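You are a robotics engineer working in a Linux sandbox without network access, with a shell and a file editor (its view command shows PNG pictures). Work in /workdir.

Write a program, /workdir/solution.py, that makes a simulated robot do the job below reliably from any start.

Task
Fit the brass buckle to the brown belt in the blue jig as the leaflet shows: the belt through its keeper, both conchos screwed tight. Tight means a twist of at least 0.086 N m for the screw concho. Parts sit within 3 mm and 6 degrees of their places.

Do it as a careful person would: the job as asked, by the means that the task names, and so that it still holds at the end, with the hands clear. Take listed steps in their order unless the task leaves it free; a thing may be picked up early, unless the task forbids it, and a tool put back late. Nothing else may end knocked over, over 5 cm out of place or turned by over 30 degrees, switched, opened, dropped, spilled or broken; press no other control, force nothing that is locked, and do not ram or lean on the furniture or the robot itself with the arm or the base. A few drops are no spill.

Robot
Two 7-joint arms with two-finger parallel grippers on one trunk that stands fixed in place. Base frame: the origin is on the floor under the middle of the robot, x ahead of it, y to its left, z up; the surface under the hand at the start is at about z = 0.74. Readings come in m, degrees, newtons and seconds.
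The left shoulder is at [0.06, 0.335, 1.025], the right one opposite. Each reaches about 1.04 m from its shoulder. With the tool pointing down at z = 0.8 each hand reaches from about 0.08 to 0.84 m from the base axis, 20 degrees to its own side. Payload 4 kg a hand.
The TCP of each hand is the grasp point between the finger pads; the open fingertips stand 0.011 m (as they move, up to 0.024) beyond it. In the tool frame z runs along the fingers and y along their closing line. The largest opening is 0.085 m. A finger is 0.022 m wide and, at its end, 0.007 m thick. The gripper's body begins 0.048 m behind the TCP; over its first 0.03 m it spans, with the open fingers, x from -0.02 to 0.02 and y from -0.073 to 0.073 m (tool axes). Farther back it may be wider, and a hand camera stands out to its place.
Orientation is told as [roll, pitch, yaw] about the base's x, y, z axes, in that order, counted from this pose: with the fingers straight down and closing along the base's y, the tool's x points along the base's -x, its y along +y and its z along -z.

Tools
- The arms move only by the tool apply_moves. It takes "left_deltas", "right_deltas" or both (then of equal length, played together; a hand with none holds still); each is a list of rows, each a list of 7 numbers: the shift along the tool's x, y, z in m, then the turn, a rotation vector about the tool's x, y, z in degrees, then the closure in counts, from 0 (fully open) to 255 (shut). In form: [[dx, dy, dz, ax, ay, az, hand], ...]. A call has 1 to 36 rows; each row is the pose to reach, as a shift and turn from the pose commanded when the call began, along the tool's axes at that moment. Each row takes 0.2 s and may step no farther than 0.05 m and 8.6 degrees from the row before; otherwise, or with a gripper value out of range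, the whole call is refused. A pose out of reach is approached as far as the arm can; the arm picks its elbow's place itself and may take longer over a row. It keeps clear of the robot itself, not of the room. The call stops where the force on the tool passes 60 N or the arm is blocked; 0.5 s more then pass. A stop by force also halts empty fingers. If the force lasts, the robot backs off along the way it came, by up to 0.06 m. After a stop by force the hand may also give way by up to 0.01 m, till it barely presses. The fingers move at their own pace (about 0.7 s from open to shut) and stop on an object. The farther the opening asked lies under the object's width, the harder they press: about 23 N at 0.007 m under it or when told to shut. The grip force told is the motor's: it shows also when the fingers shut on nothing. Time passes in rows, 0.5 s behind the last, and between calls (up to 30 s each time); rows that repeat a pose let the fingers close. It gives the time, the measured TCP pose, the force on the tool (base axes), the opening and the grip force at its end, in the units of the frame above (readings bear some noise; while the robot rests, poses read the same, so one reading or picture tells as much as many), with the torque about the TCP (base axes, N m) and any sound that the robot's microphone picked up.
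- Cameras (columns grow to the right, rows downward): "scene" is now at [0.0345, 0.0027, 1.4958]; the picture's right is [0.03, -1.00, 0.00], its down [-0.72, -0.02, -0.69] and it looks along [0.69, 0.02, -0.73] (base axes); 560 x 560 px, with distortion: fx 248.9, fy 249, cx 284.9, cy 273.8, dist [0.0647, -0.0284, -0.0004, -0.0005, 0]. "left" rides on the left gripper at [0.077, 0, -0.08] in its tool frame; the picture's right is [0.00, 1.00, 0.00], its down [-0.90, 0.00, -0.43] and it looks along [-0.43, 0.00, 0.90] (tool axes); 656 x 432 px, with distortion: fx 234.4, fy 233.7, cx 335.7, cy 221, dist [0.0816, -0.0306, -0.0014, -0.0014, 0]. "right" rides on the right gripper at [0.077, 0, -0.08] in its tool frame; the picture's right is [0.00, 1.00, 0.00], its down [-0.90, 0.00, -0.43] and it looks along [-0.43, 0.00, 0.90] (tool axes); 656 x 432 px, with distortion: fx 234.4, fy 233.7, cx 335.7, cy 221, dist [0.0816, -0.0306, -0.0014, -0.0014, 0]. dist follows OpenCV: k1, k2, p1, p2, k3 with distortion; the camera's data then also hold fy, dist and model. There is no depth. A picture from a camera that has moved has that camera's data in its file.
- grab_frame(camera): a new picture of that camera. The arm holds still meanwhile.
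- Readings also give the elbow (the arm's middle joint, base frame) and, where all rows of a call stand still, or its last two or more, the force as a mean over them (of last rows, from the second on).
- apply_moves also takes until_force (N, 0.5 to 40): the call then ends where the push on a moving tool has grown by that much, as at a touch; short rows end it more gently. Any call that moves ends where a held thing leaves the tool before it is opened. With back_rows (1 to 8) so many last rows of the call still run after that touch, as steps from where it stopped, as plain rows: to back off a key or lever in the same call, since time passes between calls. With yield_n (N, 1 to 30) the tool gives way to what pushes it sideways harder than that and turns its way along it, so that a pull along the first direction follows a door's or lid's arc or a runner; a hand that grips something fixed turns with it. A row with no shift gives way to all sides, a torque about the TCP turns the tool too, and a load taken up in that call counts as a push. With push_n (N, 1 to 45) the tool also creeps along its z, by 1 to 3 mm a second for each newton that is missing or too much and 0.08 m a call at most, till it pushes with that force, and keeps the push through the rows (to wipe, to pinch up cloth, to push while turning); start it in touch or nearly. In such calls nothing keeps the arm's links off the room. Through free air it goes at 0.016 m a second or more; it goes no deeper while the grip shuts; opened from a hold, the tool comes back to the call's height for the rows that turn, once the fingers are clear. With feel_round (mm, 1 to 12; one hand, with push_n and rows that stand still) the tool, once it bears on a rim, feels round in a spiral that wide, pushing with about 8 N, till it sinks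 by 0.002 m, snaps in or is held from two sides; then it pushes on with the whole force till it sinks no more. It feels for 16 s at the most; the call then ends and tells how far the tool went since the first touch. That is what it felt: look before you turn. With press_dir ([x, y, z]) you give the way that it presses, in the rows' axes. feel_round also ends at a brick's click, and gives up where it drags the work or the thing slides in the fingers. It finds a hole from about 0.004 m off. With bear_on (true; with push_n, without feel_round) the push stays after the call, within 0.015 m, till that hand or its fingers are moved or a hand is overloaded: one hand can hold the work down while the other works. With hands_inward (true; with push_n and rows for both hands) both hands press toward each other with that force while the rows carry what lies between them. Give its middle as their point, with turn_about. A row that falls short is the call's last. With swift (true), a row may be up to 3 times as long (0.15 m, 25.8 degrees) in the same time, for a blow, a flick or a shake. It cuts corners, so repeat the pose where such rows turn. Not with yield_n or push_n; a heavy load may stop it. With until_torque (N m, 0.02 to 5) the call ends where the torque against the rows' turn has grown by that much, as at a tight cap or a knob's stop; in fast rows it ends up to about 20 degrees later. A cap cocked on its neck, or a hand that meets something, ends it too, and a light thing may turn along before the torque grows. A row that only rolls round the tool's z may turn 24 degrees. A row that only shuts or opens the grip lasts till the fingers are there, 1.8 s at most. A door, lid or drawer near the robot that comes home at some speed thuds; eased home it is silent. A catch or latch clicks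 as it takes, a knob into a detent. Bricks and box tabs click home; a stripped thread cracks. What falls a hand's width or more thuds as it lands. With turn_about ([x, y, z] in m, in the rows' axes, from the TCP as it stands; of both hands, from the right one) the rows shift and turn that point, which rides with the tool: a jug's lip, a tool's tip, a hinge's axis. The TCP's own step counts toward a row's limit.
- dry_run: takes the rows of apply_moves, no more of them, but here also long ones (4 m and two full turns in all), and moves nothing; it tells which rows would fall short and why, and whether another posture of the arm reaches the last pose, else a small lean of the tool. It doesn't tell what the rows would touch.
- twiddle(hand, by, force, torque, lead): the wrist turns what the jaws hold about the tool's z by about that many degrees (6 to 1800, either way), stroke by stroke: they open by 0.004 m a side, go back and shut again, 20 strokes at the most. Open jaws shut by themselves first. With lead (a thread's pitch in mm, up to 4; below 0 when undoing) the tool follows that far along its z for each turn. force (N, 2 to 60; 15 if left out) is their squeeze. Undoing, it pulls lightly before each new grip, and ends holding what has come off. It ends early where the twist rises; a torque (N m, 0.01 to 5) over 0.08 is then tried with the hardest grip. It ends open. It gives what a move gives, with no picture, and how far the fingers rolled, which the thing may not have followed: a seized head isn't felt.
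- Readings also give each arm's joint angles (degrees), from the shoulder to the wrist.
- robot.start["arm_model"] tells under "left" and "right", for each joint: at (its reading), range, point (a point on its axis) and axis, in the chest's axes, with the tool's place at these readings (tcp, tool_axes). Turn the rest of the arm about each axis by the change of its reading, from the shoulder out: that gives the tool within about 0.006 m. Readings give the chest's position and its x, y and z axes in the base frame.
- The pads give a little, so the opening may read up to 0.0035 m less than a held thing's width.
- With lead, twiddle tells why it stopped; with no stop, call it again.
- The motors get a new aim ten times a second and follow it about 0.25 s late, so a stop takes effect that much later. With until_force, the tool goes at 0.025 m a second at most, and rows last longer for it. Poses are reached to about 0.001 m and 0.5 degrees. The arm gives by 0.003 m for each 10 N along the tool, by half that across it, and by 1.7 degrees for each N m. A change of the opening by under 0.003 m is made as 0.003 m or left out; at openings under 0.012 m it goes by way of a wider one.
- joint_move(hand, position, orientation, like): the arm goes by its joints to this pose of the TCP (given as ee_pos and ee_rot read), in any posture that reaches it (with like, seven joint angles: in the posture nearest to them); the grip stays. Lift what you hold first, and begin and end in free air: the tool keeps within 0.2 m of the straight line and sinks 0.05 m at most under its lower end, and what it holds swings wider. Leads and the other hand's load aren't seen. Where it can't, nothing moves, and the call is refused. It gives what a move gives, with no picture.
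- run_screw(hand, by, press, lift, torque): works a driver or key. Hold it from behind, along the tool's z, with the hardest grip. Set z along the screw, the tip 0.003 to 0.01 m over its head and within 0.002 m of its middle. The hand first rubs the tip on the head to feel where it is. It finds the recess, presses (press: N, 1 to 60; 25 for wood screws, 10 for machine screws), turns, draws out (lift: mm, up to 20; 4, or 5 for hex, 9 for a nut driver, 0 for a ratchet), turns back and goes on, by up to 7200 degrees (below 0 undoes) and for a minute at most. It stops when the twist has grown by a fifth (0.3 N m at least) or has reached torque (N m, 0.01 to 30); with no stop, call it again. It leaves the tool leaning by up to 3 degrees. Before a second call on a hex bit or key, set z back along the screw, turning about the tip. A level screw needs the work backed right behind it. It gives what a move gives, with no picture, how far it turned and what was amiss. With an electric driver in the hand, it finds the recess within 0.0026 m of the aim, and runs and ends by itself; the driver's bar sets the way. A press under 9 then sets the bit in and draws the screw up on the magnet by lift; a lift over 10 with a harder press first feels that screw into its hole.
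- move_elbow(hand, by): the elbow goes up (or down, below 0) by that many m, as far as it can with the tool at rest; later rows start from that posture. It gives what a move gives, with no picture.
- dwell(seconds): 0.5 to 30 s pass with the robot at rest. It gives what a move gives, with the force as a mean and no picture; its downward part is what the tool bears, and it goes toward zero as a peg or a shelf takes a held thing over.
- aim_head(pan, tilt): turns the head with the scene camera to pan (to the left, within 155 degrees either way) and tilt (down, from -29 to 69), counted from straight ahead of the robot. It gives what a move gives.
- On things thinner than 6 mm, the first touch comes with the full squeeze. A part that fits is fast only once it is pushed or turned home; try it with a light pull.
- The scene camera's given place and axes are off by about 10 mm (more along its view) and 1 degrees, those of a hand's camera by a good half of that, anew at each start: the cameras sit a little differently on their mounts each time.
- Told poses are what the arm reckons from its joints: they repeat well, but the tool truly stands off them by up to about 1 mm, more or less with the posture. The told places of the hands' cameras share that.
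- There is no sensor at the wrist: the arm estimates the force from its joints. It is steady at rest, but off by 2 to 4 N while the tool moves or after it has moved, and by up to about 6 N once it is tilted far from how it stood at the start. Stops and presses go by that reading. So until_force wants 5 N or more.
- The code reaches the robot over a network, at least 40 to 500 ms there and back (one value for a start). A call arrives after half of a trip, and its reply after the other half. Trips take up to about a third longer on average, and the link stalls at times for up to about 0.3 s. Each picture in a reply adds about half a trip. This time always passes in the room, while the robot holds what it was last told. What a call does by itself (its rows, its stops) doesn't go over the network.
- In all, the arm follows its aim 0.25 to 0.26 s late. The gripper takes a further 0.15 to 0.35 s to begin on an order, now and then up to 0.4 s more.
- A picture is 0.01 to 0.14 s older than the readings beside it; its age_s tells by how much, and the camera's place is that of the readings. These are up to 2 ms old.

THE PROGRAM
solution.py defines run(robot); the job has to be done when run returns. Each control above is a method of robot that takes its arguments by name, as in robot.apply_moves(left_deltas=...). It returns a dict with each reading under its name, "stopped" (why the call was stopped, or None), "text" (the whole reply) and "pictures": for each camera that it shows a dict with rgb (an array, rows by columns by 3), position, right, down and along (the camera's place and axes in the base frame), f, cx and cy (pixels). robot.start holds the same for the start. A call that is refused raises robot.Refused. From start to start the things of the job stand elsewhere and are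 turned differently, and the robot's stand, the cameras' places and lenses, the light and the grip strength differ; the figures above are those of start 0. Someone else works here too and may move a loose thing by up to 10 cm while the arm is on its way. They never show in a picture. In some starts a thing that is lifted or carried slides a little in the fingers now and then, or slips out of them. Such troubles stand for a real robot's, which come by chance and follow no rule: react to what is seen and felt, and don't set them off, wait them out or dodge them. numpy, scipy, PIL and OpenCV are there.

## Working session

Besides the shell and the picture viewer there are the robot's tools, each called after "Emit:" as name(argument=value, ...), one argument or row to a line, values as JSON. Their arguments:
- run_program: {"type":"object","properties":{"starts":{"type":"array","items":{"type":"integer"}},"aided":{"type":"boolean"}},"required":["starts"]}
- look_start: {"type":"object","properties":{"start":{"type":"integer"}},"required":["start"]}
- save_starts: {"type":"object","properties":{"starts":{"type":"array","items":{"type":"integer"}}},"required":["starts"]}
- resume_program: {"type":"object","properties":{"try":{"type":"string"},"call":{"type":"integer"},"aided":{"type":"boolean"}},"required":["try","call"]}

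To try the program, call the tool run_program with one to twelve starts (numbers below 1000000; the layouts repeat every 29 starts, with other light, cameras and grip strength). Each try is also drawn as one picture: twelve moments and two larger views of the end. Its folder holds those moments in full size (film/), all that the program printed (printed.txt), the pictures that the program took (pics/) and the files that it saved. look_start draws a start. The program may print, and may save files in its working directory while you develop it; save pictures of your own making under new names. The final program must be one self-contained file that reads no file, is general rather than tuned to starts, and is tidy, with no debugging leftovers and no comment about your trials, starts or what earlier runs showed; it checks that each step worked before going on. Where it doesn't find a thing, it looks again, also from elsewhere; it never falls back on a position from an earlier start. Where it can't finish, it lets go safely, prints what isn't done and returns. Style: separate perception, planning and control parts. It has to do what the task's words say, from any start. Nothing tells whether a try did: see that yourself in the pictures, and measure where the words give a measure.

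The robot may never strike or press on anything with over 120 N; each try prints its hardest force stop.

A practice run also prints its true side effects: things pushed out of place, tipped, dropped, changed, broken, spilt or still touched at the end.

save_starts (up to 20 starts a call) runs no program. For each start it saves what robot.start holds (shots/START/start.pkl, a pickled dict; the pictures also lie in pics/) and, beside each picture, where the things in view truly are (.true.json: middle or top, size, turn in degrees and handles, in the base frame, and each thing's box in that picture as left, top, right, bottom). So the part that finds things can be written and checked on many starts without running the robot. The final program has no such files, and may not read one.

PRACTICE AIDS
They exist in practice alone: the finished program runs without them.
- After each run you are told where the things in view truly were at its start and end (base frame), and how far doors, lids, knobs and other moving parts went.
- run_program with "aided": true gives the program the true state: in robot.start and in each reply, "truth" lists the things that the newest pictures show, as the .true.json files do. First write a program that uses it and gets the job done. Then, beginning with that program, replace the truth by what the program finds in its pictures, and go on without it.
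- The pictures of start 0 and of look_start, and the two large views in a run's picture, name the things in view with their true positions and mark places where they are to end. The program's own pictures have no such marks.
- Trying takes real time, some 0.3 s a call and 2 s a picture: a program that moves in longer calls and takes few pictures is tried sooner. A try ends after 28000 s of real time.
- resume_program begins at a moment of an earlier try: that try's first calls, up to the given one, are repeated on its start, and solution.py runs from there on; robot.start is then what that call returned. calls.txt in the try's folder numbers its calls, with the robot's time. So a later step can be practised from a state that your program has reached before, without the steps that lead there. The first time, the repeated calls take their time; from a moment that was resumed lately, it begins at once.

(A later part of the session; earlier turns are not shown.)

```bash
cd /workdir && cat src/d_find.py src/e_recognise.py
```

```text
# ============================================================== perception: finding things

def stencil(view, body, zoom):
    """A body's outline as a kernel that scores 1 where just that outline is filled, and its corner's pixel."""
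    points = body.corners
    pixels, inside = view.project(points, margin=-150)
    if not inside.all():
        return None, None
    distance = np.linalg.norm(points[0] - view.pose[:3, 3])
    rim = int(np.ceil(zoom * max(2.5, 4 * MM * view.focal[0] / distance)))
    corner = pixels.min(0) - (rim + 1) / zoom
    pixels = (pixels - corner) * zoom
    mask = np.zeros(np.ceil(pixels.max(0)).astype(int)[::-1] + rim + 2, np.uint8)
    ends = np.cumsum([len(prism.corners) for prism in body.shape.prisms])
    for outline in np.split(np.round(pixels * 16).astype(np.int32), ends[:-1]):
        cv2.fillConvexPoly(mask, cv2.convexHull(outline), 1, shift=4)
    ring = (cv2.distanceTransform(1 - mask, cv2.DIST_L2, 3) <= rim) & (mask == 0)
    return (mask / mask.sum() - ring / ring.sum()).astype(np.float32), corner


def slide(view, evidence, body, leeway):
    """Moves a body level, by up to a leeway, to where its outline covers the evidence best: score and pose."""
    middle = body.middle
    scale = view.focal[0] / np.linalg.norm(middle - view.pose[:3, 3])
    zoom = 55 / (body.shape.radius * scale)
    kernel, corner = stencil(view, body, zoom)
    if kernel is None:
        return -1.0, body.pose
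    spare = int(np.ceil(leeway * scale * zoom))
    window = np.c_[np.eye(2) / zoom, corner - spare / zoom]
    patch = cv2.warpAffine(evidence, window, tuple(np.add(kernel.shape[::-1], 2 * spare).tolist()),
                           flags=cv2.INTER_LINEAR | cv2.WARP_INVERSE_MAP, borderValue=0.5)
    _, score, _, spot = cv2.minMaxLoc(cv2.matchTemplate(patch, kernel, cv2.TM_CCORR))
    pixel = view.project(middle, margin=-150)[0] + (np.array(spot) - spare) / zoom
    return score, pose(view.at_height(pixel, middle[2]) - middle) @ body.pose


def search(view, shape, rests, period, area, known=()):
    """Where a shape may lie, best first, as (score, pose).

    rests are its possible poses on the z axis, period is the turn after which it looks the same, area is a
    test on places, and the known bodies are not taken for it."""
    hidden = view.covered([*view.screens, *known])
    evidence = np.where(hidden, 0.5, view.share(shape.stuff)).astype(np.float32)
    count, _, stats, centres = cv2.connectedComponentsWithStats((evidence > 0.6).astype(np.uint8))
    found = []
    for index, rest in product(range(1, count), rests):
        middle = apply(rest, shape.middle)
        spot = view.at_height(centres[index], middle[2])
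        pixel = np.linalg.norm(spot - view.pose[:3, 3]) / view.focal[0]
        extent = stats[index, 2:4].max() * pixel
        if not (area(spot) and 0.45 * shape.radius < extent < 0.6 and stats[index, 4] >= 5):
            continue

        def turned(about, angle, start):
            return Body(shape, pose(about) @ turn("z", angle) @ pose(-about) @ start)

        start = pose(spot - middle) @ rest
        leeway = min(max(0.5 * shape.radius, 0.5 * extent), 0.1)
        trials = [slide(view, evidence, turned(spot, angle, start), leeway) for angle in range(0, period, 12)]
        best = max(trials, key=lambda trial: trial[0])
        for step in (4.0, 1.3) if best[0] > 0.25 else ():
            about = apply(best[1], shape.middle)
            best = max((slide(view, evidence, turned(about, side * step, best[1]), 0.15 * shape.radius)
                        for side in range(-2, 3)), key=lambda trial: trial[0])
        found.append(best)
    return sorted(found, key=lambda trial: -trial[0])


@dataclass
class Fit:
    """A pose drawn onto a picture's edges; match is the share of the expected edges that were found on it."""
    pose: np.ndarray
    covariance: np.ndarray
    match: float


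def fit(view, body, others, spread, frame=None, slack=3 * MM):
    """Draws a body onto its edges in a picture.

    spread tells how far it may be off, as shifts (mm) and turns (degrees) in a frame, by default the base's
    axes at the body's middle; slack is how far from the outline the edges are first looked for."""
    frame = pose(body.middle) if frame is None else frame
    prior = np.r_[np.array(spread[:3]) * MM, np.radians(spread[3:])] ** -2.0
    widest = max(slack * view.focal[0] / np.linalg.norm(body.middle - view.pose[:3, 3]), 2.0)
    twist, local = np.zeros(6), inverse(frame) @ body.pose
    for reach in np.r_[widest, np.geomspace(widest, 1.5, 3 + int(widest / 2)), 1.5]:
        moved = frame @ from_twist(twist)
        edges = find_edges(view, Body(body.shape, moved @ local), [*view.screens, *others], reach, reach <= 3)
        to_camera = inverse(view.pose) @ moved
        points = apply(local, body.shape.points[edges.index])
        seen = apply(to_camera, points)
        errors = edges.errors(seen)
        slopes = edges.planes / np.linalg.norm(seen, axis=1, keepdims=True) @ to_camera[:3, :3]
        slopes = np.c_[slopes, np.cross(points, slopes)]
        # Neighbouring edge points err alike, so a picture counts as a few dozen readings at most.
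        trust = edges.weights / (1 + (errors / (0.3 * reach)) ** 2) / 0.3 ** 2 / max(1.0, len(errors) / 40)
        weight = np.diag(prior) + slopes.T @ (slopes * trust[:, None])
        twist = twist - np.linalg.solve(weight, prior * twist + slopes.T @ (trust * errors))
    match = (np.abs(errors) < 0.9).sum() / max(edges.expected, 15)
    return Fit(frame @ from_twist(twist) @ local, np.linalg.inv(weight), match)


def filling(view, body, others):
    """The share of a body's visible outline that has its material's colour; 0 if hardly any is in sight."""
    pixels, inside = view.project(body.points)
    if inside.sum() < 10:
        return 0.0
    low, high = pixels[inside].min(0), pixels[inside].max(0)
    pixels = grid(*np.linspace(low, high, 70).T).reshape(-1, 2)
    _, _, stuff, owner = view.cast([body, *view.screens, *others], pixels)
    own = pixels[(owner == 0) & (stuff == body.shape.stuff)]
    return float(view.sample(own[None], view.share(body.shape.stuff)).mean()) if len(own) > 30 else 0.0


def solve_mount(sightings, jig, doubt):
    """How a camera really sits on its mount and where the jig stands, from the jig as seen in several views.

    sightings are (view, fit in the jig's frame); doubt is how far the given jig may be off sideways.
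    Also gives the middling error of the sightings, in their own standard deviations."""
    wobble = np.diag(np.r_[[0.45 * MM] * 3, np.radians([0.1] * 3)] ** 2)
    items = [(view.told, inverse(view.pose) @ seen.pose,
              np.linalg.inv(np.linalg.cholesky(seen.covariance + wobble))) for view, seen in sightings]
    spread = np.r_[[8 * MM] * 3, np.radians([1.0] * 3), doubt, doubt, 0.7 * MM, doubt / 0.2]
    level = shift(*jig[:2, 3], TABLE) @ turn("z", heading(jig))

    def poses(values):
        values = values * spread
        return from_twist(values[:6]), level @ from_twist(np.r_[values[6:9], 0, 0, values[9]])

    def errors(values):
        mount, place = poses(values)
        return np.concatenate([values] + [whiten @ to_twist(inverse(place) @ told @ mount @ seen)
                                          for told, seen, whiten in items])

    result = least_squares(errors, np.zeros(10), loss="soft_l1", f_scale=1.5)
    return (*poses(result.x), np.median(np.abs(result.fun[10:])))


# ============================================================== perception: telling what is where

FLAT = (4, 4, 0.7, 0.2, 0.2, 6)             # spreads for fit: a thing that lies level at a known height,
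LOOSE = (4, 4, 3, 4, 4, 6)                  # one that may rest on something,
STEADY = (1.5, 1.5, 1.2, 0.25, 0.25, 0.3)   # a fixture that has been measured before,
UNMEASURED = (8, 8, 12, 1.2, 1.2, 3)        # and the jig through a camera whose mount is not known yet


def on_table(spot):
    return 0.35 < spot[0] < 0.95 and abs(spot[1]) < 0.75


def near(middle, radius):
    """A test for the places on the table that lie within a radius."""
    return lambda spot: on_table(spot) and np.linalg.norm(spot[:2] - middle[:2]) < radius


def confirmed(view, body, others, spread, frame=None, slack=3 * MM, least=0.55):
    """The fit of a body that is expected at its pose, or None if edges and colour do not bear it out."""
    found = fit(view, body, others, spread, frame, slack)
    if found.match < 0.75:
        again = fit(view, Body(body.shape, found.pose), others, spread, frame, slack)
        found = max(found, again, key=lambda trial: trial.match)
    return found if found.match >= least and filling(view, Body(body.shape, found.pose), others) > 0.4 else None


def settled(seen):
    """A pose that is close to lying flat on the table, made to do so."""
    flat = abs(seen[2, 3] - TABLE) < 3 * MM and tilt(seen) < 2
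    return shift(*seen[:2, 3], TABLE) @ turn("z", heading(seen)) if flat else seen


def find_jig(view, area):
    """The fit of the jig wherever it stands in a hand camera's picture, or None."""
    for score, guess in search(view, JIG, [shift(z=TABLE)], 180, area)[:1]:
        fits = [confirmed(view, Body(JIG, way), [], UNMEASURED, way, 8 * MM)
                for way in (guess, guess @ turn("z", 180)) if score > 0.45]
        return max(filter(None, fits), key=lambda found: found.match, default=None)
    return None


def find_loose(view, shape, period, area, known):
    """The pose of a loose thing in a hand camera's picture, on the table or on the jig, or None."""
    for height, spread in ((0.0, FLAT), (22 * MM, LOOSE)):
        for score, guess in search(view, shape, [shift(z=TABLE + height)], period, area, known)[:3]:
            found = confirmed(view, Body(shape, guess), known, spread) if score > 0.4 else None
            if found:
                return settled(found.pose)
    return None


def find_held(view, shape, tool, in_hand, others):
    """The pose of a thing between the fingers, also if it has slid or swung there, or None."""
    pads = tool @ shift(z=15 * MM)
    found = confirmed(view, Body(shape, tool @ in_hand), others, (2, 1, 1.2, 0.5, 2, 0.7), pads)
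    if found and found.match > 0.62:
        return found.pose
    starts = [pads @ turn("y", swing) @ inverse(pads) @ tool @ in_hand for swing in (0, 7, -7, 15, -15)]
    fits = [confirmed(view, Body(shape, start), others, (5, 1, 5, 1, 6, 1.5), pads, 6 * MM) for start in starts]
    best = max(filter(None, fits), key=lambda trial: trial.match, default=None)
    if best and (not found or best.match > found.match + 0.08):
        found = best
    return found.pose if found else None


class Clutter:
    """Where a picture shows neither bare table nor a known body."""
    CORNER, STEP = np.array([0.25, -0.8]), 4 * MM

    def __init__(self, view, known):
        spots = self.CORNER + self.STEP * grid(np.arange(200), np.arange(400))
        pixels, inside = view.project(np.dstack([spots, np.full(spots.shape[:2], TABLE)]))
        taken = ndimage.binary_opening(~inside | (view.sample(pixels, view.share(WOOD)) < 0.5), np.ones((2, 2)))
        explained = view.sample(pixels, view.covered(known).astype(np.float32)) > 0.5
        taken &= ~ndimage.binary_dilation(explained, iterations=5)
        self.distances = ndimage.distance_transform_edt(~taken) * self.STEP

    def room(self, points):
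        """The least distance, seen from above, between these points and any clutter."""
        cells = (points[:, :2] - self.CORNER) / self.STEP
        return ndimage.map_coordinates(self.distances, cells.T[::-1], order=0, mode="nearest").min(initial=1.0)
```

```bash
cd /workdir && cat src/f_plan.py src/g_arm.py
```

```text
# ============================================================== planning: reach and paths

SIDES = {"left": 1, "right": -1}
UPPER_ARM, FOREARM, HAND = 0.42, 0.3145, 0.3095
REACH = 0.725               # from the shoulder to the wrist, with the elbow still a little bent
CLEAR_HEIGHT = 105 * MM     # over all that stands on the table


def shoulder(side):
    return np.array([0.06, 0.33 * SIDES[side], 1.025])


def bearing(side, point):
    """The direction in which a point lies from a shoulder."""
    x, y, _ = point - shoulder(side)
    return np.degrees(np.arctan2(y, x))


def pointing(facing, pitch):
    """The tool with its fingers down and its camera facing a direction, the fingers pitched towards that side."""
    return turn("z", facing) @ turn("y", -pitch) @ turn("x", 180)


def stretch(side, tool):
    return apply(tool, (0, 0, -HAND)) - shoulder(side)


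def wrist_angles(side, tool):
    """The wrist's bend and roll with the elbow up; without roll the camera faces away from the shoulder."""
    span = stretch(side, tool)
    length, along = np.linalg.norm(span), unit(span)
    slope = np.arccos(np.clip((FOREARM ** 2 + length ** 2 - UPPER_ARM ** 2) / (2 * FOREARM * length), -1, 1))
    forearm = (np.cos(slope) * along + np.sin(slope) * unit(along * along[2] - (0, 0, 1))) @ tool[:3, :3]
    return np.degrees([np.arccos(forearm[2]), np.arctan2(forearm[1], forearm[0])])


def strain(side, tool):
    """0 for an easy pose, more near the arm's limits, inf beyond them."""
    bend, roll = wrist_angles(side, tool)
    spare = np.array([(REACH - 4 * MM - np.linalg.norm(stretch(side, tool))) / 0.03,
                      (112 - bend) / 10, (bend - 10) / 15, (160 - abs(roll)) / 25])
    return np.inf if spare.min() < 0 else np.maximum(1 - spare, 0).sum()


def within_reach(side, tool):
    """The pose itself, or the nearest at its height that the arm reaches."""
    span = stretch(side, tool)
    share = np.sqrt(REACH ** 2 - span[2] ** 2) / np.linalg.norm(span[:2])
    return shift(*span[:2] * min(share - 1, 0)) @ tool


def viewpoint(side, spot, facing, pitch=20):
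    """A pose from which the hand's camera has a spot in full view."""
    return within_reach(side, pose(spot) @ pointing(facing, pitch) @ shift(-0.045, 0, -0.135))


def line(start, goal, stride, swing=7.0, about=0.0):
    """Poses to a goal, a stride and a swing apart at most; the tool spins the way that is nearest to about."""
    flip = turn("x", 180)
    first, last = (Rotation.from_matrix((end @ flip)[:3, :3]).as_euler("ZYX", degrees=True) for end in (start, goal))
    change = wrap(last - first - (about, 0, 0)) + (about, 0, 0)
    span = goal[:3, 3] - start[:3, 3]
    count = max(1, int(np.ceil(max(np.linalg.norm(span) / stride, np.linalg.norm(change) / swing))))
    return [pose(start[:3, 3] + share * span,
                 Rotation.from_euler("ZYX", first + share * change, degrees=True).as_matrix()) @ flip
            for share in np.arange(1, count + 1) / count]


def hand_bodies(tool, opening, load=None):
    """The gripper, its camera, and the load (a body in the tool's frame) if it holds one."""
    bodies = [Body(hand_shape(round(opening / MM)), tool), Body(CAMERA, tool)]
    return bodies + ([Body(load.shape, tool @ load.pose)] if load else [])


def raised(tool, height, opening, load=None):
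    """The pose, lifted if need be till the hand and its load are at a height over the table."""
    lowest = min(body.corners[:, 2].min() for body in hand_bodies(tool, opening, load))
    return shift(z=max(TABLE + height - lowest, 0.0)) @ tool


def gap(first, second):
    """A lower bound of the distance between two bodies; below 0 where they overlap."""
    apart = np.linalg.norm(first.middle - second.middle) - first.shape.radius - second.shape.radius
    if apart > 0.02:
        return apart
    gaps = [0.02]
    for solid, other in ((first, second), (second, first)):
        points = apply(inverse(solid.pose), other.points)
        points = points[(np.abs(points - solid.shape.middle) < np.ptp(solid.shape.corners, axis=0) / 2 + 0.02).all(1)]
        gaps += [(points @ prism.normals.T - prism.offsets).max(1).min(initial=1.0) for prism in solid.shape.prisms]
    return min(gaps)


@dataclass
class Surroundings:
    """What the hand must not run into."""
    bodies: list
    clutter: Clutter

    def gap(self, moving):
        return min((gap(first, second) for first in moving for second in self.bodies), default=1.0)

    def room(self, moving):
        points = np.vstack([body.points for body in moving])
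        return self.clutter.room(points[points[:, 2] < TABLE + 85 * MM])


def route(side, start, roll, goal, opening, load, surroundings):
    """Poses up, across and down to a goal.  A load travels as low as is clear, so that it cannot fall far."""
    about = wrist_angles(side, goal)[1] - roll
    stride = 0.022 if load else 0.04
    for height in (40 * MM, 75 * MM, CLEAR_HEIGHT) if load else (CLEAR_HEIGHT,):
        first, last = (within_reach(side, raised(end, height, opening, load)) for end in (start, goal))
        across = [within_reach(side, raised(tool, height, opening, load))
                  for tool in line(first, last, stride, 6.5, about)]
        hands = (hand_bodies(tool, opening, load) for tool in across)
        if not load or all(surroundings.room(hand) > 10 * MM and surroundings.gap(hand) > 8 * MM for hand in hands):
            break
    return line(start, first, 0.02) + [first] + across + [last] + line(last, goal, 0.015)


# ============================================================== planning: grips and transfers

@dataclass(eq=False)
class Grip:
    """The tool's pose in a part's frame, the width between the pads there, and how awkward that hold is."""
    tool: np.ndarray
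    width: float
    cost: float

    @property
    def opening(self):
        return self.width + 18 * MM


def grips(centre, floor, width, facing, pitches, cost=0.0):
    """Holds round a point of a part's x axis, the pads' lowest corners at a floor (all mm); the first is best."""
    holds = []
    for pitch in pitches:
        lean = np.sin(np.radians(pitch))
        tips = shift(centre * MM, 0, (floor + 11 * abs(lean)) * MM) @ turn("z", facing) @ shift(14 * lean * MM)
        tool = tips @ pointing(0, pitch) @ shift(z=-tip_length(width * MM))
        holds.append(Grip(tool, width * MM, cost + abs(pitch - pitches[0]) / 20))
    return holds


@dataclass(eq=False)
class Part:
    """A loose part: the turn after which it looks the same, its holds, and its way into the jig (jig's frame)."""
    name: str
    shape: Shape
    period: int
    grips: list
    track: list


def belt_at(tip, height, slope=0.0):
    """The belt in the jig's frame with its tip at a place and height (mm) and its coil raised by a slope."""
    return shift(tip * MM, 0, height * MM) @ turn("y", -slope) @ shift(99.5 * MM)


PITCHES = (12, 20, 28, 36, 44, 0, -12)
THE_BUCKLE = Part("buckle", BUCKLE, 360, grips(-36, 1, 46, 0, PITCHES) + grips(-36, 1, 46, 180, PITCHES, 0.6),
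                  [shift(-51.2 * MM, 0, 20 * MM)])
THE_KEEPER = Part("keeper", KEEPER, 180, grips(0, 7.6, 38.6, 0, PITCHES) + grips(0, 6.5, 12, 90, PITCHES[:4], 1.8),
                  [shift(38.4 * MM, 0, 20.5 * MM)])
THE_BELT = Part("belt", BELT, 360, grips(68, 17.7, 32, 180, (40, 33, 47)),
                [belt_at(56, 26.3, 4), belt_at(23, 25.6, 2), belt_at(-1, 25.3, 0.6), belt_at(-58, 24.6),
                 belt_at(-70, 24)])
PARTS = (THE_BUCKLE, THE_KEEPER, THE_BELT)


def effort(side, tool, grip, surroundings):
    """How hard it is to hold a part, and to let go of it, with the tool at a pose; inf if it cannot be done."""
    cost = max(strain(side, tool), strain(side, shift(z=20 * MM) @ tool))
    if cost == np.inf:
        return cost
    hand = hand_bodies(tool, grip.width) + hand_bodies(tool, grip.width + 8 * MM)[:1]
    if surroundings.gap(hand) < 0.3 * MM:
        return np.inf
    return cost + (1.5 if surroundings.room(hand) < 10 * MM else 0.0)


@dataclass
class Transfer:
    """Which arm takes a part how, with the part's pose turned to suit the grip, and where it puts it.

    A goal of None is the part's place in the jig; any other is a stop on the table to change the hold."""
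    cost: float
    side: str
    grip: Grip
    start: np.ndarray
    goal: np.ndarray = None


def holds_at(part, poses, surroundings, choices):
    """The effort for those of the choices (side, grip) that can hold a part at each of some poses."""
    efforts = {(side, grip): max(effort(side, where @ grip.tool, grip, surroundings) for where in poses)
               for side, grip in choices}
    return {choice: cost for choice, cost in efforts.items() if cost < np.inf}


def free_spots(part, jig, surroundings):
    """Poses at which a part can be set down on the table, those in easy reach of both arms first."""
    spots = grid(np.arange(0.45, 0.72, 0.03), np.arange(-0.2, 0.45, 0.03)).reshape(-1, 2)
    for spot in sorted(spots, key=lambda spot: np.linalg.norm(spot - (0.57, jig[1, 3] / 2 + 0.08))):
        for angle in (0, 180, 45, -45, 135, -135, 90, -90):
            body = Body(part.shape, shift(*spot, TABLE) @ turn("z", heading(jig) + angle))
            if surroundings.room([body]) > 30 * MM and surroundings.gap([body]) >= 0.02:
                yield body.pose


def plan_transfer(part, start, jig, surroundings, penalties):
    """The best way to bring a part into the jig, by a stop on the table if no one hold does; None if there is none."""
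    choices = list(product(SIDES, part.grips))
    placing = holds_at(part, [jig @ where for where in part.track], surroundings, choices)
    picks = [Transfer(cost + grip.cost + penalties.get((side, grip), 0), side, grip, turned)
             for turned in (start @ turn("z", angle) for angle in range(0, 360, part.period))
             for (side, grip), cost in holds_at(part, [turned], surroundings, choices).items()]
    direct = [Transfer(pick.cost + placing[pick.side, pick.grip], pick.side, pick.grip, pick.start)
              for pick in picks if (pick.side, pick.grip) in placing]
    if direct or not (picks and placing):
        return min(direct, key=lambda transfer: transfer.cost, default=None)
    picks.sort(key=lambda pick: pick.cost)
    for spot in free_spots(part, jig, surroundings):
        if any(effort(side, spot @ grip.tool, grip, surroundings) < 0.5 for side, grip in placing):
            for pick in picks[:3]:
                if effort(pick.side, spot @ pick.grip.tool, pick.grip, surroundings) < 0.5:
                    return Transfer(pick.cost, pick.side, pick.grip, pick.start, spot)
    return None


@dataclass
class Screwing:
    """Which arm takes a concho how, and the directions between which the hand swings to turn it."""
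    cost: float
    side: str
    grip: Grip
    pick: float
    first: float
    last: float


CONCHO_GRIPS = grips(0, 1.2, 22, 0, (10, 14, 18, 22, 26, 30))
STROKES = (120, 110, 100, 90, 80, 70)


def plan_screwing(concho, hole, surroundings):
    """The easiest way to take the concho at one point and turn it at another; None if there is none."""
    plans = []
    for side, (grip, stroke) in product(SIDES, zip(CONCHO_GRIPS, STROKES)):
        def effort_at(point, facing):
            return effort(side, pose(point) @ turn("z", facing) @ grip.tool, grip, surroundings)

        picking, pick = min((effort_at(concho, facing) + abs(aside) / 200, facing)
                            for aside in (0, 30, -30, 60, -60) for facing in [bearing(side, concho) + aside])
        for aside in (0, 15, -15) if picking < np.inf else ():
            first = bearing(side, hole) + aside + stroke / 2
            turning = max(effort_at(hole, first - share * stroke) for share in (0, 0.5, 1))
            plans.append(Screwing(picking + turning + grip.cost + abs(aside) / 100, side, grip, pick,
                                  first, first - stroke))
    return min((plan for plan in plans if plan.cost < np.inf), key=lambda plan: plan.cost, default=None)


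# ============================================================== control: the arms

FULL_OPENING = 85 * MM
SHUT = 0.0
MOST_ROWS = 36


class Trouble(Exception):
    """A step did not work."""


class Link:
    """The robot's calls, and its newest readings."""

    def __init__(self, robot):
        self.robot, self.readings = robot, dict(robot.start)

    def call(self, name, **arguments):
        try:
            reply = getattr(self.robot, name)(**arguments)
        except self.robot.Refused as refusal:
            raise Trouble(f"{name} was refused: {refusal}") from refusal
        self.readings.update(reply)
        return reply

    def picture(self, camera):
        return View(self.call("grab_frame", camera=camera)["pictures"][camera])


class Arm:
    """One arm with its gripper and camera."""

    def __init__(self, link, side):
        self.link, self.side = link, side
        self.aim = self.pose            # the commanded pose, from which rows are counted
        self.jaw = self.opening         # the commanded opening
        self.load = None                # the held body, in the tool's frame
        self.mount = np.eye(4)          # the camera's true pose, seen from its told one

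    def _reading(self, name):
        return self.link.readings[f"{self.side}_{name}"]

    @property
    def pose(self):
        rotation = Rotation.from_euler("xyz", self._reading("ee_rot"), degrees=True).as_matrix()
        return pose(self._reading("ee_pos"), rotation) @ turn("y", 180)

    @property
    def opening(self):
        return max(self._reading("opening"), 0.0)

    @property
    def roll(self):
        return -SIDES[self.side] * self._reading("joint angles")[6]

    def look(self):
        view = self.link.picture(self.side)
        view.pose = view.told @ self.mount
        view.screens = hand_bodies(self.pose, self.opening)[:1]
        return view

    def play(self, poses, jaws=None, **options):
        """Goes through poses, each with its opening; tells whether a touch that was asked for ended it."""
        steps = list(zip(poses, jaws or [self.jaw] * len(poses)))
        for first in range(0, len(steps), MOST_ROWS):
            rows = []
            for goal, self.jaw in steps[first:first + MOST_ROWS]:
                twist = to_twist(inverse(self.aim) @ goal)
                closure = np.clip(round(255 * (1 - self.jaw / FULL_OPENING)), 0, 255)
                rows.append([*twist[:3].tolist(), *np.degrees(twist[3:]).tolist(), int(closure)])
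            stopped = self.link.call("apply_moves", **{f"{self.side}_deltas": rows}, **options)["stopped"]
            distance, angle = offset(goal, self.pose)
            if not stopped and distance < 5 * MM and angle < 3:
                # The commanded pose is not told, so the reckoning of it is drawn towards the readings.
                self.aim = goal @ from_twist(0.6 * to_twist(inverse(goal) @ self.pose))
                continue
            self.aim = self.pose
            if stopped and "as much as was asked" in stopped:
                return True
            raise Trouble(f"the {self.side} arm did not get there: {stopped or 'it fell short'}")
        return False

    def move(self, goal, stride=6 * MM):
        self.play(line(self.aim, goal, stride, 3.0) + [goal])

    def travel(self, goal, surroundings):
        self.play(route(self.side, self.aim, self.roll, goal, self.opening, self.load, surroundings) + [goal])

    def feel(self, goal, force, beyond=0.0, stride=1 * MM):
        """Moves to a goal, or somewhat beyond it, till it meets something; gives how far short of the goal it got.

        The force reading jumps now and then, so an early touch counts only when it comes twice at one place."""
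        way = unit(goal[:3, 3] - self.aim[:3, 3])
        end, short = pose(beyond * way) @ goal, np.inf
        while True:
            touched = self.play(line(self.aim, end, stride, 1.0) + [end], until_force=force)
            before, short = short, (goal[:3, 3] - self.pose[:3, 3]) @ way
            if not touched or short < 0.8 * MM or before - short < 0.7 * MM:
                return short

    def set_jaw(self, opening):
        if abs(opening - self.jaw) > 2 * MM:
            self.play([self.aim], [opening])

    def holds(self, width):
        return self.jaw == SHUT and -4 * MM < self.opening - width < 2.5 * MM

    def let_go(self, spare=9 * MM):
        self.load = None
        self.set_jaw(min(self.opening + spare, FULL_OPENING))

    def park(self, surroundings):
        """Moves out to its own side, away from the other arm and from the head camera's view of the work."""
        goal = shift(0.40, 0.56 * SIDES[self.side], 1.0) @ pointing(35 * SIDES[self.side], 0)
        if offset(self.pose, goal)[0] > 0.02:
            self.travel(goal, surroundings)

    def twiddle(self, by, torque):
        """Turns what stands between the open fingers a little; tells whether that took this torque."""
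        reply = self.link.call("twiddle", hand=self.side, by=by, force=15, torque=torque, lead=THREAD / MM)
        self.aim, self.jaw = self.pose, self.opening
        return "rose to the torque" in reply["text"]
```

```bash
cd /workdir && cat src/h_job.py; cat dbg.py mk.py off.py lg.sh
```

```text
# ============================================================== the job

THREAD = 0.8 * MM           # a concho's way in for each turn
SEAT = 28 * MM              # the belt's top in the jig, on which a concho's head comes to bear
RUN = 3 * MM                # a concho's way from where its thread catches to its seat
TWIST = 0.12                # N m, with a margin over the 0.086 that counts as tight
CONCHOS = ("first concho", "second concho")
TRIES = 7


class Job:
    """Knows where things were last seen and works through the leaflet's steps."""

    def __init__(self, robot):
        self.link = Link(robot)
        self.arms = {side: Arm(self.link, side) for side in SIDES}
        self.arm = self.arms["left"]    # the one at work; the other is parked
        self.world = {}                 # bodies by name
        self.clutter = None
        self.penalties = {}             # for holds that have failed
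        self.tight = set()

    # ---------------------------------------------------------- what is known

    @property
    def jig(self):
        return self.world["jig"].pose

    def others(self, *names):
        return [body for name, body in self.world.items() if name not in names]

    def around(self, *names):
        return Surroundings(self.others(*names), self.clutter)

    def in_place(self, part):
        if part.name not in self.world:
            return False
        local = inverse(self.jig @ part.track[-1]) @ self.world[part.name].pose
        askew = abs((heading(local) + part.period / 2) % part.period - part.period / 2)
        return bool((np.abs(local[:3, 3]) < np.array([1.8, 1.8, 2.8]) * MM).all() and askew < 4 and tilt(local) < 5)

    def missing(self):
        return ([f"the {part.name} is not in its place" for part in PARTS if not self.in_place(part)]
                + [f"the {name} is not screwed tight" for name in CONCHOS if name not in self.tight])

    def hole(self, name):
        """The point on the belt's top under which a concho's thread lies."""
        spot = apply(self.world["buckle"].pose, (TANG_HOLES[CONCHOS.index(name)] * MM, 0, 0))
        return np.r_[spot[:2], self.jig[2, 3] + SEAT]

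    # ---------------------------------------------------------- looking

    def use(self, side):
        if self.arm.side != side:
            self.arm.park(self.around())
            self.arm = self.arms[side]
        return self.arm

    def view_of(self, spot, aside=0.0, side=None):
        """A picture of a spot, taken by the nearer hand from a direction that lies aside of its shoulder's."""
        arm = self.use(side or min(SIDES, key=lambda side: np.linalg.norm(spot - shoulder(side))))
        arm.set_jaw(max(arm.jaw, 60 * MM))
        arm.travel(viewpoint(arm.side, spot, bearing(arm.side, spot) + aside), self.around())
        return arm.look()

    def overview(self, pan=5):
        for arm in self.arms.values():
            arm.park(self.around())
        self.link.call("aim_head", pan=pan, tilt=48)
        return self.link.picture("scene")

    def survey(self):
        """Finds the jig, measures both hand cameras against it, and then finds the rest."""
        for pan in (5, 25, -20):
            view = self.overview(pan)
            found = search(view, JIG, [shift(z=TABLE)], 180, on_table)
            if found and found[0][0] > 0.4:
                break
        else:
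            raise Trouble("the blue jig was not found")
        self.world = {"jig": Body(JIG, found[0][1])}
        for side in ("right", "left"):
            self.calibrate(side)
        self.take_stock(view)

    def calibrate(self, side):
        arm, sightings = self.use(side), []
        for aside in (0, 60, 115, -60, -115):
            view = self.view_of(apply(self.jig, (0, 0, 0.02)), aside, side)
            found = confirmed(view, self.world["jig"], [], UNMEASURED, self.jig, 8 * MM) if sightings else None
            found = found or find_jig(view, on_table)
            if found:
                sightings.append((view, found))
                arm.mount, jig, error = solve_mount(sightings, found.pose, 0.02)
                self.world["jig"] = Body(JIG, jig)
        if len(sightings) < 3 or error > 1.5:
            raise Trouble(f"the {side} camera could not be measured against the jig")

    def take_stock(self, view):
        """Takes the rough places of things from a picture of the head camera, set right by the jig in it."""
        seen = search(view, JIG, [shift(z=TABLE)], 180, on_table, self.on_jig())
        if seen and seen[0][0] > 0.3:
            view.pose = pose(self.jig[:3, 3] - seen[0][1][:3, 3]) @ view.pose
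        wanted = [("belt", BELT, 360, 0.55), ("holder", HOLDER, 180, 0.3), ("buckle", BUCKLE, 360, 0.35),
                  ("keeper", KEEPER, 180, 0.4)]
        for name, shape, period, least in wanted:
            if name not in self.world:
                area = near(self.jig[:3, 3], 0.33 if name == "holder" else 0.6)
                found = search(view, shape, [shift(z=TABLE)], period, area, self.others())
                if found and found[0][0] > least:
                    self.world[name] = Body(shape, found[0][1])
        self.clutter = Clutter(view, self.others())

    def on_jig(self):
        return [body for body in self.others("jig") if body.pose[2, 3] > TABLE + 10 * MM]

    def sight(self, name, shape, period, view):
        """Looks for a thing in a hand camera's picture, round where it was last seen, and notes where it is."""
        area = near(self.world[name].middle, 0.17) if name in self.world else near(self.jig[:3, 3], 0.6)
        found = find_loose(view, shape, period, area, self.others(name))
        if found is not None:
            self.world[name] = Body(shape, found)
        return found is not None

    def hunt(self, name, shape, period):
        """Finds a thing: where it was last seen, where the head camera shows it, or else from all over the table."""
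        for aside in (0, 70) if name in self.world else ():
            if self.sight(name, shape, period, self.view_of(self.world[name].middle, aside)):
                return
        self.world.pop(name, None)
        self.take_stock(self.overview())
        spots = [self.world.pop(name).middle] if name in self.world else []
        spots += [apply(self.jig, (x, y, 0)) for x in (-0.35, -0.12, 0.12, 0.3) for y in (-0.17, 0.02)]
        if not any(self.sight(name, shape, period, self.view_of(spot)) for spot in spots):
            raise Trouble(f"the {name} was not found")

    def check_jig(self, view, *but):
        """Measures the jig afresh, with the arm as it stands, and the parts in it; tells whether all were seen."""
        load = hand_bodies(self.arm.pose, self.arm.opening, self.arm.load)[2:]
        found = confirmed(view, self.world["jig"], self.others("jig", *but) + load, STEADY, self.jig, 2 * MM)
        if not found:
            return False
        change = found.pose @ inverse(self.jig)
        for body in [self.world["jig"], *(body for body in self.on_jig() if near(self.jig[:3, 3], 0.14)(body.middle))]:
            body.pose = change @ body.pose
        return True

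    def check_part(self, part, view):
        """Measures a part that should lie in the jig; tells whether it does."""
        found = confirmed(view, self.world[part.name], self.others(part.name), (2, 2, 1.5, 1.5, 1.5, 2))
        if found:
            self.world[part.name].pose = found.pose
        return bool(found) and self.in_place(part)

    def check_load(self, name):
        """A picture in which the held thing was measured in the hand."""
        arm, view = self.arm, self.arm.look()
        found = find_held(view, arm.load.shape, arm.pose, arm.load.pose, self.others(name))
        if found is None or arm.opening < 5 * MM:
            raise Trouble(f"the {name} is not between the fingers as it should be")
        arm.load.pose = inverse(arm.pose) @ found
        return view

    # ---------------------------------------------------------- handling

    def take(self, name, grasp, width):
        """Lowers the open fingers round a thing, shuts them and lifts it a little."""
        arm, body = self.arm, self.world[name]
        if arm.feel(grasp, 8, stride=3 * MM) > 1.5 * MM:
            raise Trouble(f"the fingers met something on the way to the {name}")
        arm.set_jaw(SHUT)
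        if not arm.holds(width):
            raise Trouble(f"the fingers did not shut on the {name}")
        arm.load = Body(body.shape, inverse(grasp) @ body.pose)
        arm.move(shift(z=18 * MM) @ arm.aim, 4 * MM)
        self.check_load(name)

    def plan(self, part):
        transfer = plan_transfer(part, self.world[part.name].pose, self.jig, self.around(part.name), self.penalties)
        if transfer is None:
            raise Trouble(f"the {part.name} cannot be reached where it lies")
        return transfer

    def pick(self, part):
        """Takes a part, looking at it from ever nearer; gives the transfer that the hold was chosen for."""
        name = part.name
        if name not in self.world:
            self.hunt(name, part.shape, part.period)
        transfer = self.plan(part)
        arm = self.use(transfer.side)
        arm.set_jaw(transfer.grip.opening)
        high = raised(transfer.start @ transfer.grip.tool, CLEAR_HEIGHT, arm.opening)
        arm.travel(within_reach(arm.side, high), self.around())
        if not self.sight(name, part.shape, part.period, arm.look()):
            self.hunt(name, part.shape, part.period)

        transfer = self.plan(part)
        arm, grip, body = self.use(transfer.side), transfer.grip, Body(part.shape, transfer.start)
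        self.penalties[arm.side, grip] = self.penalties.get((arm.side, grip), 0) + 0.3
        arm.set_jaw(grip.opening)
        low = raised(body.pose @ grip.tool, body.corners[:, 2].max() - TABLE + 20 * MM, arm.opening)
        arm.travel(within_reach(arm.side, low), self.around())
        found = confirmed(arm.look(), body, self.others(name), FLAT if tilt(body.pose) < 0.7 else LOOSE)
        if not found:
            raise Trouble(f"the {name} is no longer where it was seen")
        self.world[name] = Body(part.shape, settled(found.pose))
        grasp = self.world[name].pose @ grip.tool
        arm.move(within_reach(arm.side, shift(z=arm.aim[2, 3] - grasp[2, 3]) @ grasp))
        self.take(name, grasp, grip.width)
        return transfer

    def carry(self, name, goal):
        self.arm.travel(goal @ inverse(self.arm.load.pose), self.around(name))

    def line_up(self, name, goal):
        """Brings the held thing to a pose in the jig's frame, measuring both in one picture till they agree."""
        arm = self.arm
        for _ in range(4):
            if not self.check_jig(self.check_load(name), name):
                raise Trouble("the jig is not where it should be in the picture")
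            now, wanted = arm.pose @ arm.load.pose, self.jig @ goal
            corners = arm.load.shape.corners
            miss = np.linalg.norm(apply(now, corners) - apply(wanted, corners), axis=1).max()
            tool = wanted @ inverse(now) @ arm.aim
            if offset(tool, within_reach(arm.side, tool))[0] > 3 * MM:
                raise Trouble(f"the {name} has turned too far in the fingers")
            if miss > 0.5 * MM:
                arm.move(tool)
            if miss < 2 * MM:
                return
        raise Trouble(f"the {name} could not be lined up")

    def release(self, name):
        arm = self.arm
        self.world[name] = Body(arm.load.shape, arm.pose @ arm.load.pose)
        arm.let_go()

    def lower(self, name, height):
        """Lowers the held thing by about a height, and makes sure that it came to rest no sooner or later."""
        if abs(self.arm.feel(shift(z=-height) @ self.arm.aim, 6, beyond=4.5 * MM)) > 2.2 * MM:
            raise Trouble(f"the {name} did not go down into its place")

    def set_down(self, name, goal):
        self.carry(name, shift(z=15 * MM) @ goal)
        self.check_load(name)
        self.arm.move(shift(z=8 * MM) @ goal @ inverse(self.arm.load.pose))
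        self.lower(name, 8 * MM)
        self.release(name)

    def fetch(self, part):
        """Gets a part into a hold in which it can be put into the jig."""
        for _ in range(3):
            transfer = self.pick(part)
            if transfer.goal is None:
                return
            self.set_down(part.name, transfer.goal)
        raise Trouble(f"no hold was found in which the {part.name} reaches the jig")

    # ---------------------------------------------------------- the leaflet's steps

    def lay_in(self, part):
        """Lays the buckle or the keeper into its nest."""
        name, nest = part.name, part.track[-1]
        self.fetch(part)
        self.carry(name, self.jig @ shift(z=22 * MM) @ nest)
        self.line_up(name, shift(z=9 * MM) @ nest)
        self.lower(name, 9 * MM)
        self.release(name)
        self.inspect(part)

    def thread_belt(self):
        """Slides the belt through the keeper till its tip meets the buckle's heel."""
        name, (entry, *slide, home) = THE_BELT.name, THE_BELT.track
        self.find_conchos()
        self.fetch(THE_BELT)
        arm = self.arm
        self.carry(name, self.jig @ shift(z=16 * MM) @ entry)
        self.line_up(name, entry)
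        for way in slide:
            if arm.feel(self.jig @ way @ inverse(arm.load.pose), 8, stride=3 * MM) > 2 * MM:
                raise Trouble("the belt caught on its way")
            self.line_up(name, way)
        arm.feel(self.jig @ home @ inverse(arm.load.pose), 6, beyond=4.5 * MM)
        self.release(name)
        self.inspect(THE_BELT)

    def inspect(self, part):
        """Draws the hand back from a part that was just put in, and makes sure that it lies right."""
        arm = self.arm
        arm.move(within_reach(arm.side, shift(z=35 * MM) @ arm.aim))
        view = arm.look()
        if not (self.check_jig(view) and self.check_part(part, view)):
            raise Trouble(f"the {part.name} does not lie right in the jig")

    def find_conchos(self):
        if any(name in self.world for name in CONCHOS):
            return
        self.hunt("holder", HOLDER, 180)
        holder, view = self.world["holder"].pose, self.arm.look()
        seats = sorted((holder @ shift(side * 26 * MM, 0, 16 * MM) for side in (1, -1)),
                       key=lambda seat: offset(seat, self.jig)[0])
        for name, seat in zip(CONCHOS, seats):
            found = confirmed(view, Body(CONCHO, seat), self.others(), (1.5, 1.5, 0.3, 0.1, 0.1, 0.1), least=0.4)
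            if found:
                self.world[name] = Body(CONCHO, found.pose)

    def screw_in(self, name):
        """Takes a concho from the holder, sets it into its hole and turns it tight."""
        self.find_conchos()
        if name not in self.world:
            raise Trouble(f"the {name} was not found")
        concho = self.world[name]
        plan = plan_screwing(concho.pose[:3, 3], self.hole(name), self.around(name))
        if plan is None:
            raise Trouble(f"the {name} cannot be reached")
        arm, grip = self.use(plan.side), plan.grip
        concho.pose = pose(concho.pose[:3, 3]) @ turn("z", plan.pick)
        arm.set_jaw(grip.opening)
        arm.travel(shift(z=22 * MM) @ concho.pose @ grip.tool, self.around())
        view = arm.look()
        holder = confirmed(view, self.world["holder"], self.others("holder"), (2, 2, 1.5, 0.2, 0.2, 1))
        if holder:
            concho.pose = pose(holder.pose[:3, 3] - self.world["holder"].pose[:3, 3]) @ concho.pose
            self.world["holder"].pose = holder.pose
        found = confirmed(view, concho, self.others(name), (2, 2, 0.2, 0.1, 0.1, 0.1), least=0.4)
        if not found:
            raise Trouble(f"the {name} is no longer where it was seen")
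        concho.pose = found.pose
        arm.move(shift(z=15 * MM) @ concho.pose @ grip.tool)
        self.take(name, concho.pose @ grip.tool, grip.width)

        seat = inverse(self.jig) @ pose(self.hole(name)) @ turn("z", plan.first)
        self.carry(name, self.jig @ shift(z=22 * MM) @ seat)
        self.line_up(name, shift(z=11 * MM) @ seat)
        self.lower(name, 11 * MM - RUN)
        self.release(name)
        self.turn_tight(name, plan)

    def turn_tight(self, name, plan):
        """Swings the leaning hand round the concho's axis, stroke by stroke, till the wrist feels it tight."""
        arm, axis = self.arm, self.world[name].pose[:2, 3]
        spare, stroke = arm.jaw, plan.first - plan.last

        def hand(facing, turned):
            height = self.hole(name)[2] + max(RUN - THREAD * turned / 360, 0.0)
            return shift(*axis, height) @ turn("z", facing) @ plan.grip.tool

        turned, due = 0.0, 360 * RUN / THREAD + 30
        for _ in range(3):
            while turned < due:
                shares = np.linspace(0, 1, int(np.ceil(stroke / 7.5)) + 1)
                forth = [hand(plan.first - share * stroke, turned + share * stroke) for share in shares]
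                turned += stroke
                back = [hand(plan.first - share * stroke, turned) for share in shares[::-1]]
                arm.play(forth + back, [SHUT] * len(forth) + [spare] * len(back))
            arm.move(hand(plan.first - stroke / 2 + 10, turned))
            tight = arm.twiddle(20, TWIST)
            arm.move(hand(plan.first, turned))
            if tight:
                break
            due += 400
        else:
            raise Trouble(f"the {name} does not get tight")
        self.world[name].pose = shift(*axis, self.hole(name)[2])
        arm.move(within_reach(arm.side, shift(z=25 * MM) @ arm.aim))
        self.tight.add(name)

    # ---------------------------------------------------------- the whole

    def next_step(self):
        if self.clutter is None:
            return self.survey
        for part in (THE_BUCKLE, THE_KEEPER):
            if not self.in_place(part):
                return partial(self.lay_in, part)
        if not self.in_place(THE_BELT):
            return self.thread_belt
        return next((partial(self.screw_in, name) for name in CONCHOS if name not in self.tight), None)

    def run(self):
        while step := self.next_step():
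            step()
        for arm in self.arms.values():
            arm.park(self.around())


def run(robot):
    Job(robot).run()


# ---- development layer
import pickle, sys, traceback, time
np.set_printoptions(suppress=True, linewidth=200)
_D = dict(n=0, pic=0, job=None)
_TN = {id(BUCKLE): 'brass buckle', id(KEEPER): 'belt keeper', id(BELT): 'drilled belt strap', id(CONCHO): 'screw concho'}
_SN = {id(BUCKLE): 'buckle', id(KEEPER): 'keeper', id(BELT): 'belt', id(CONCHO): 'concho', id(JIG): 'jig', id(HOLDER): 'holder'}
def _p(P): return f"{(P[:3,3]*1000).round(1).tolist()} h{heading(P):.1f} t{tilt(P):.1f}"
def _who():
    names = [f.name for f in traceback.extract_stack()[:-2] if hasattr(Job, f.name) or hasattr(Arm, f.name)]
    return '.'.join(n for n in names if n not in ('run', 'play', '__init__'))
_call = Link.call
def _logged(self, name, **a):
    r = _call(self, name, **a); _D['n'] += 1
    if name == 'grab_frame':
        _D['last'] = r; return r
    side = a.get('hand') or ('left' if 'left_deltas' in a else 'right')
    g = lambda k: r.get(f'{side}_{k}')
    extra = [l for l in r['text'].split('\n') if l and not l.startswith(('left_', 'right_', 'chest', 'head', 'clock', 'left joints', 'right joints'))]
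    extra = [e.replace("the force on the tool changed by as much as was asked; the commanded pose now lies on the row's line, as far along as the tool got", 'force') for e in extra]
    print(f"#{_D['n']} {r['clock']:.0f}s {side[0]} {_who()} {(np.array(g('ee_pos'))*1000).round(1).tolist()} {g('ee_rot')} j{[round(x) for x in g('joint angles')[4:]]} F{g('ft_force')} o{g('opening')*1000:.1f}/{g('gripper_force'):.0f}", *extra)
    return r
Link.call = _logged
def _keep(view, cam, tool=None, opening=None):
    _D['pic'] += 1; view.n = _D['n']; job = _D['job']
    pic = dict(_D['last']['pictures'][cam])
    pickle.dump(dict(pic=pic, pose=view.pose, tool=tool, opening=opening, truth=_D['last'].get('truth'), world={k: b.pose for k, b in job.world.items()},
                     load=None if job.arm.load is None else job.arm.load.pose), open(f"v{_D['n']:03d}.pkl", 'wb'))
    state = dict(world={k: (_SN[id(b.shape)], b.pose) for k, b in job.world.items()}, mounts={s: a.mount for s, a in job.arms.items()})
    print(f"#{_D['n']} LOOK {cam} {_who()}")
_look = Arm.look
def _look2(self):
    v = _look(self); _keep(v, self.side, self.pose, self.opening); return v
Arm.look = _look2
_over = Job.overview
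def _over2(self, *a, **k):
    v = _over(self, *a, **k); _keep(v, 'scene'); return v
Job.overview = _over2
def _truth(shape, P):
    ts = [t for t in (_D.get('last') or {}).get('truth', []) or [] if t['name'] == _TN.get(id(shape))]
    if not ts: return ''
    t = min(ts, key=lambda t: np.linalg.norm(np.array(t['centre'][:2]) - P[:2, 3]))
    return f" | true {t['centre'][:2]} z{t['foot_top_z'][0]} h{t['yaw']} t{t.get('tilt')}"
_confirmed = confirmed
def confirmed(view, body, others, spread, *a, **k):
    least = k.pop('least', None)
    r = _confirmed(view, body, others, spread, *a, **({} if least is None else dict(least=least)), **k)
    f = r or fit(view, body, others, spread, *a[:2], **k)
    d, ang = offset(body.pose, f.pose)
    print(f"     {'fit ' if r else 'FAIL'} {_SN[id(body.shape)]} m{f.match:.2f} c{filling(view, Body(body.shape, f.pose), others):.2f} {_p(f.pose)} moved {d*1000:.1f}/{ang:.1f}{_truth(body.shape, f.pose)}")
    return r
_search = search
def search(view, shape, *a, **k):
    r = _search(view, shape, *a, **k)
    print('     search', _SN[id(shape)], *[f'{s:.2f} {_p(P)};' for s, P in r[:2]]); return r
_solve = solve_mount
def solve_mount(*a):
    r = _solve(*a); print('     mount', (to_twist(r[0]) * [1e3, 1e3, 1e3, 57.3, 57.3, 57.3]).round(2), _p(r[1]), round(r[2], 2)); return r
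_plan = plan_transfer
def plan_transfer(part, *a):
    t = _plan(part, *a)
    print('     plan', part.name, t and (t.side, round(np.degrees(np.arcsin(t.grip.tool[2, 0]))), round(heading(t.grip.tool)), round(float(t.cost), 2), None if t.goal is None else _p(t.goal))); return t
_plans = plan_screwing
def plan_screwing(*a):
    t = _plans(*a)
    print('     plan concho', t and (t.side, round(np.degrees(np.arcsin(t.grip.tool[2, 0]))), round(t.pick), round(t.first), round(t.last), round(float(t.cost), 2))); return t
_next = Job.next_step
def _next2(self):
    pickle.dump(dict(world={k: (_SN[id(b.shape)], b.pose) for k, b in self.world.items()}, mounts={s: a.mount for s, a in self.arms.items()}, side=self.arm.side,
                     tight=self.tight, clutter=None if self.clutter is None else self.clutter.distances.astype(np.float16)), open(f"state{_D['n']:03d}.pkl", 'wb'))
    print(f"=== STEP after call {_D['n']}; missing: {len(self.missing()) if self.world else '-'}")
    return _next(self)
Job.next_step = _next2
RESUME = None
def run(robot):
    if 'left_joint angles' not in robot.start: robot.start.update(robot.dwell(seconds=0.5))
    job = _D['job'] = Job(robot)
    if RESUME:
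        s = pickle.loads(RESUME); shapes = dict(buckle=BUCKLE, keeper=KEEPER, belt=BELT, concho=CONCHO, jig=JIG, holder=HOLDER)
        job.world = {k: Body(shapes[n], P) for k, (n, P) in s['world'].items()}
        for side, m in s['mounts'].items(): job.arms[side].mount = m
        job.arm = job.arms[s['side']]; job.tight = s['tight']; _D['n'] = s['n']
        job.clutter = Clutter.__new__(Clutter); job.clutter.distances = s['clutter'].astype(float)
    try:
        job.run()
    except Exception:
        print(traceback.format_exc()[-900:])
    print('MISSING', job.missing())
"mk.py final | dev [runs/X call]"
import sys,glob,pickle,zlib
src=''.join(open(f).read() for f in sorted(glob.glob('/workdir/src/[a-y]_*.py')))
if sys.argv[1]!='final':
    d=open('/workdir/dbg.py').read()
    if len(sys.argv)>3:
        s=pickle.load(open(f'/workdir/{sys.argv[2]}/state{int(sys.argv[3]):03d}.pkl','rb')); s['n']=int(sys.argv[3])
        d=d.replace("RESUME = None","import zlib\nRESUME = zlib.decompress(%r)"%zlib.compress(pickle.dumps(s)))
    src+=d
    if sys.argv[1]=='exp': src+=open('/workdir/exp.py').read()
open('/workdir/solution.py','w').write(src); compile(src,'solution.py','exec')
"offline helpers"
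import pickle,glob,sys,time,json
for _f in sorted(glob.glob('/workdir/src/[a-y]_*.py')): exec(compile(open(_f).read(),_f,'exec'))
from mont import mont
np.set_printoptions(suppress=True,linewidth=200)
U=np.array([1e3,1e3,1e3,57.3,57.3,57.3])
def load(f):
    d=pickle.load(open(f,'rb')); v=View(d['pic']); v.name=f; v.d=d
    if 'pose' in d:
        v.pose=d['pose']
        if d.get('tool') is not None: v.tool=d['tool']; v.screens=hand_bodies(d['tool'],d['opening'])[:1]
    return v
def overlay(v,bodies,others=(),scale=3,pad=15,gain=1.4,allp=True):
    im=np.clip(cv2.resize(v.rgb,None,fx=scale,fy=scale,interpolation=cv2.INTER_CUBIC)*gain,0,255).astype(np.uint8)[:,:,::-1].copy()
    P=[]
    for b in bodies:
        idx,px,ac,st=clear_edges(v,b,[o for o in [*bodies,*others,*v.screens] if o is not b],margin=0.35 if allp else 2.2)
        P.append(px)
        for p in px: cv2.circle(im,tuple(np.round(((p+0.5)*scale-0.5)*16).astype(int)),12,(0,0,255),-1,cv2.LINE_AA,4)
    P=np.vstack(P)
    if len(P)==0 or pad is None: return im
    lo=np.maximum((P.min(0)-pad)*scale,0).astype(int); hi=((P.max(0)+pad)*scale).astype(int)
    return im[lo[1]:hi[1],lo[0]:hi[0]]
CAM_IN_TOOL=pose((0.0768,0,-0.0805),np.c_[[0,1,0],unit(np.array([-0.9022,0,-0.4312])),unit(np.array([-0.4312,0,0.9022]))])
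def truth(s):
    T={}
    for c in ['scene','left','right']:
        for t in json.load(open(f'/workdir/shots/{s}/pics/000_{c}.true.json'))['things']: T[t['name']]=t
    return T
JIGS={0:(.705,0),1:(.655,.1),2:(.705,-.1),3:(.705,0),4:(.705,0),5:(.705,.05),6:(.755,.05),7:(.705,.05),8:(.705,.1),9:(.705,.05),10:(.705,-.1),11:(.705,-.05),12:(.705,.05),13:(.705,.1),14:(.655,-.05),15:(.755,.05),16:(.705,.05),17:(.705,0),18:(.755,-.05),19:(.755,0)}
#!/bin/bash
# lg.sh run from to : compact log
awk -v a=${2:-0} -v b=${3:-9999} '/^#[0-9]+/{n=substr($1,2)+0} n>=a&&n<=b' runs/$1*/printed.txt | sed -E 's/lay_in\.|thread_belt\.|screw_in\.|fetch\.|survey\.//g; s/ j\[[^]]*\]//; s/, /,/g' | grep -v -E "LOOK|set_jaw" | cut -c1-${W:-170}
```

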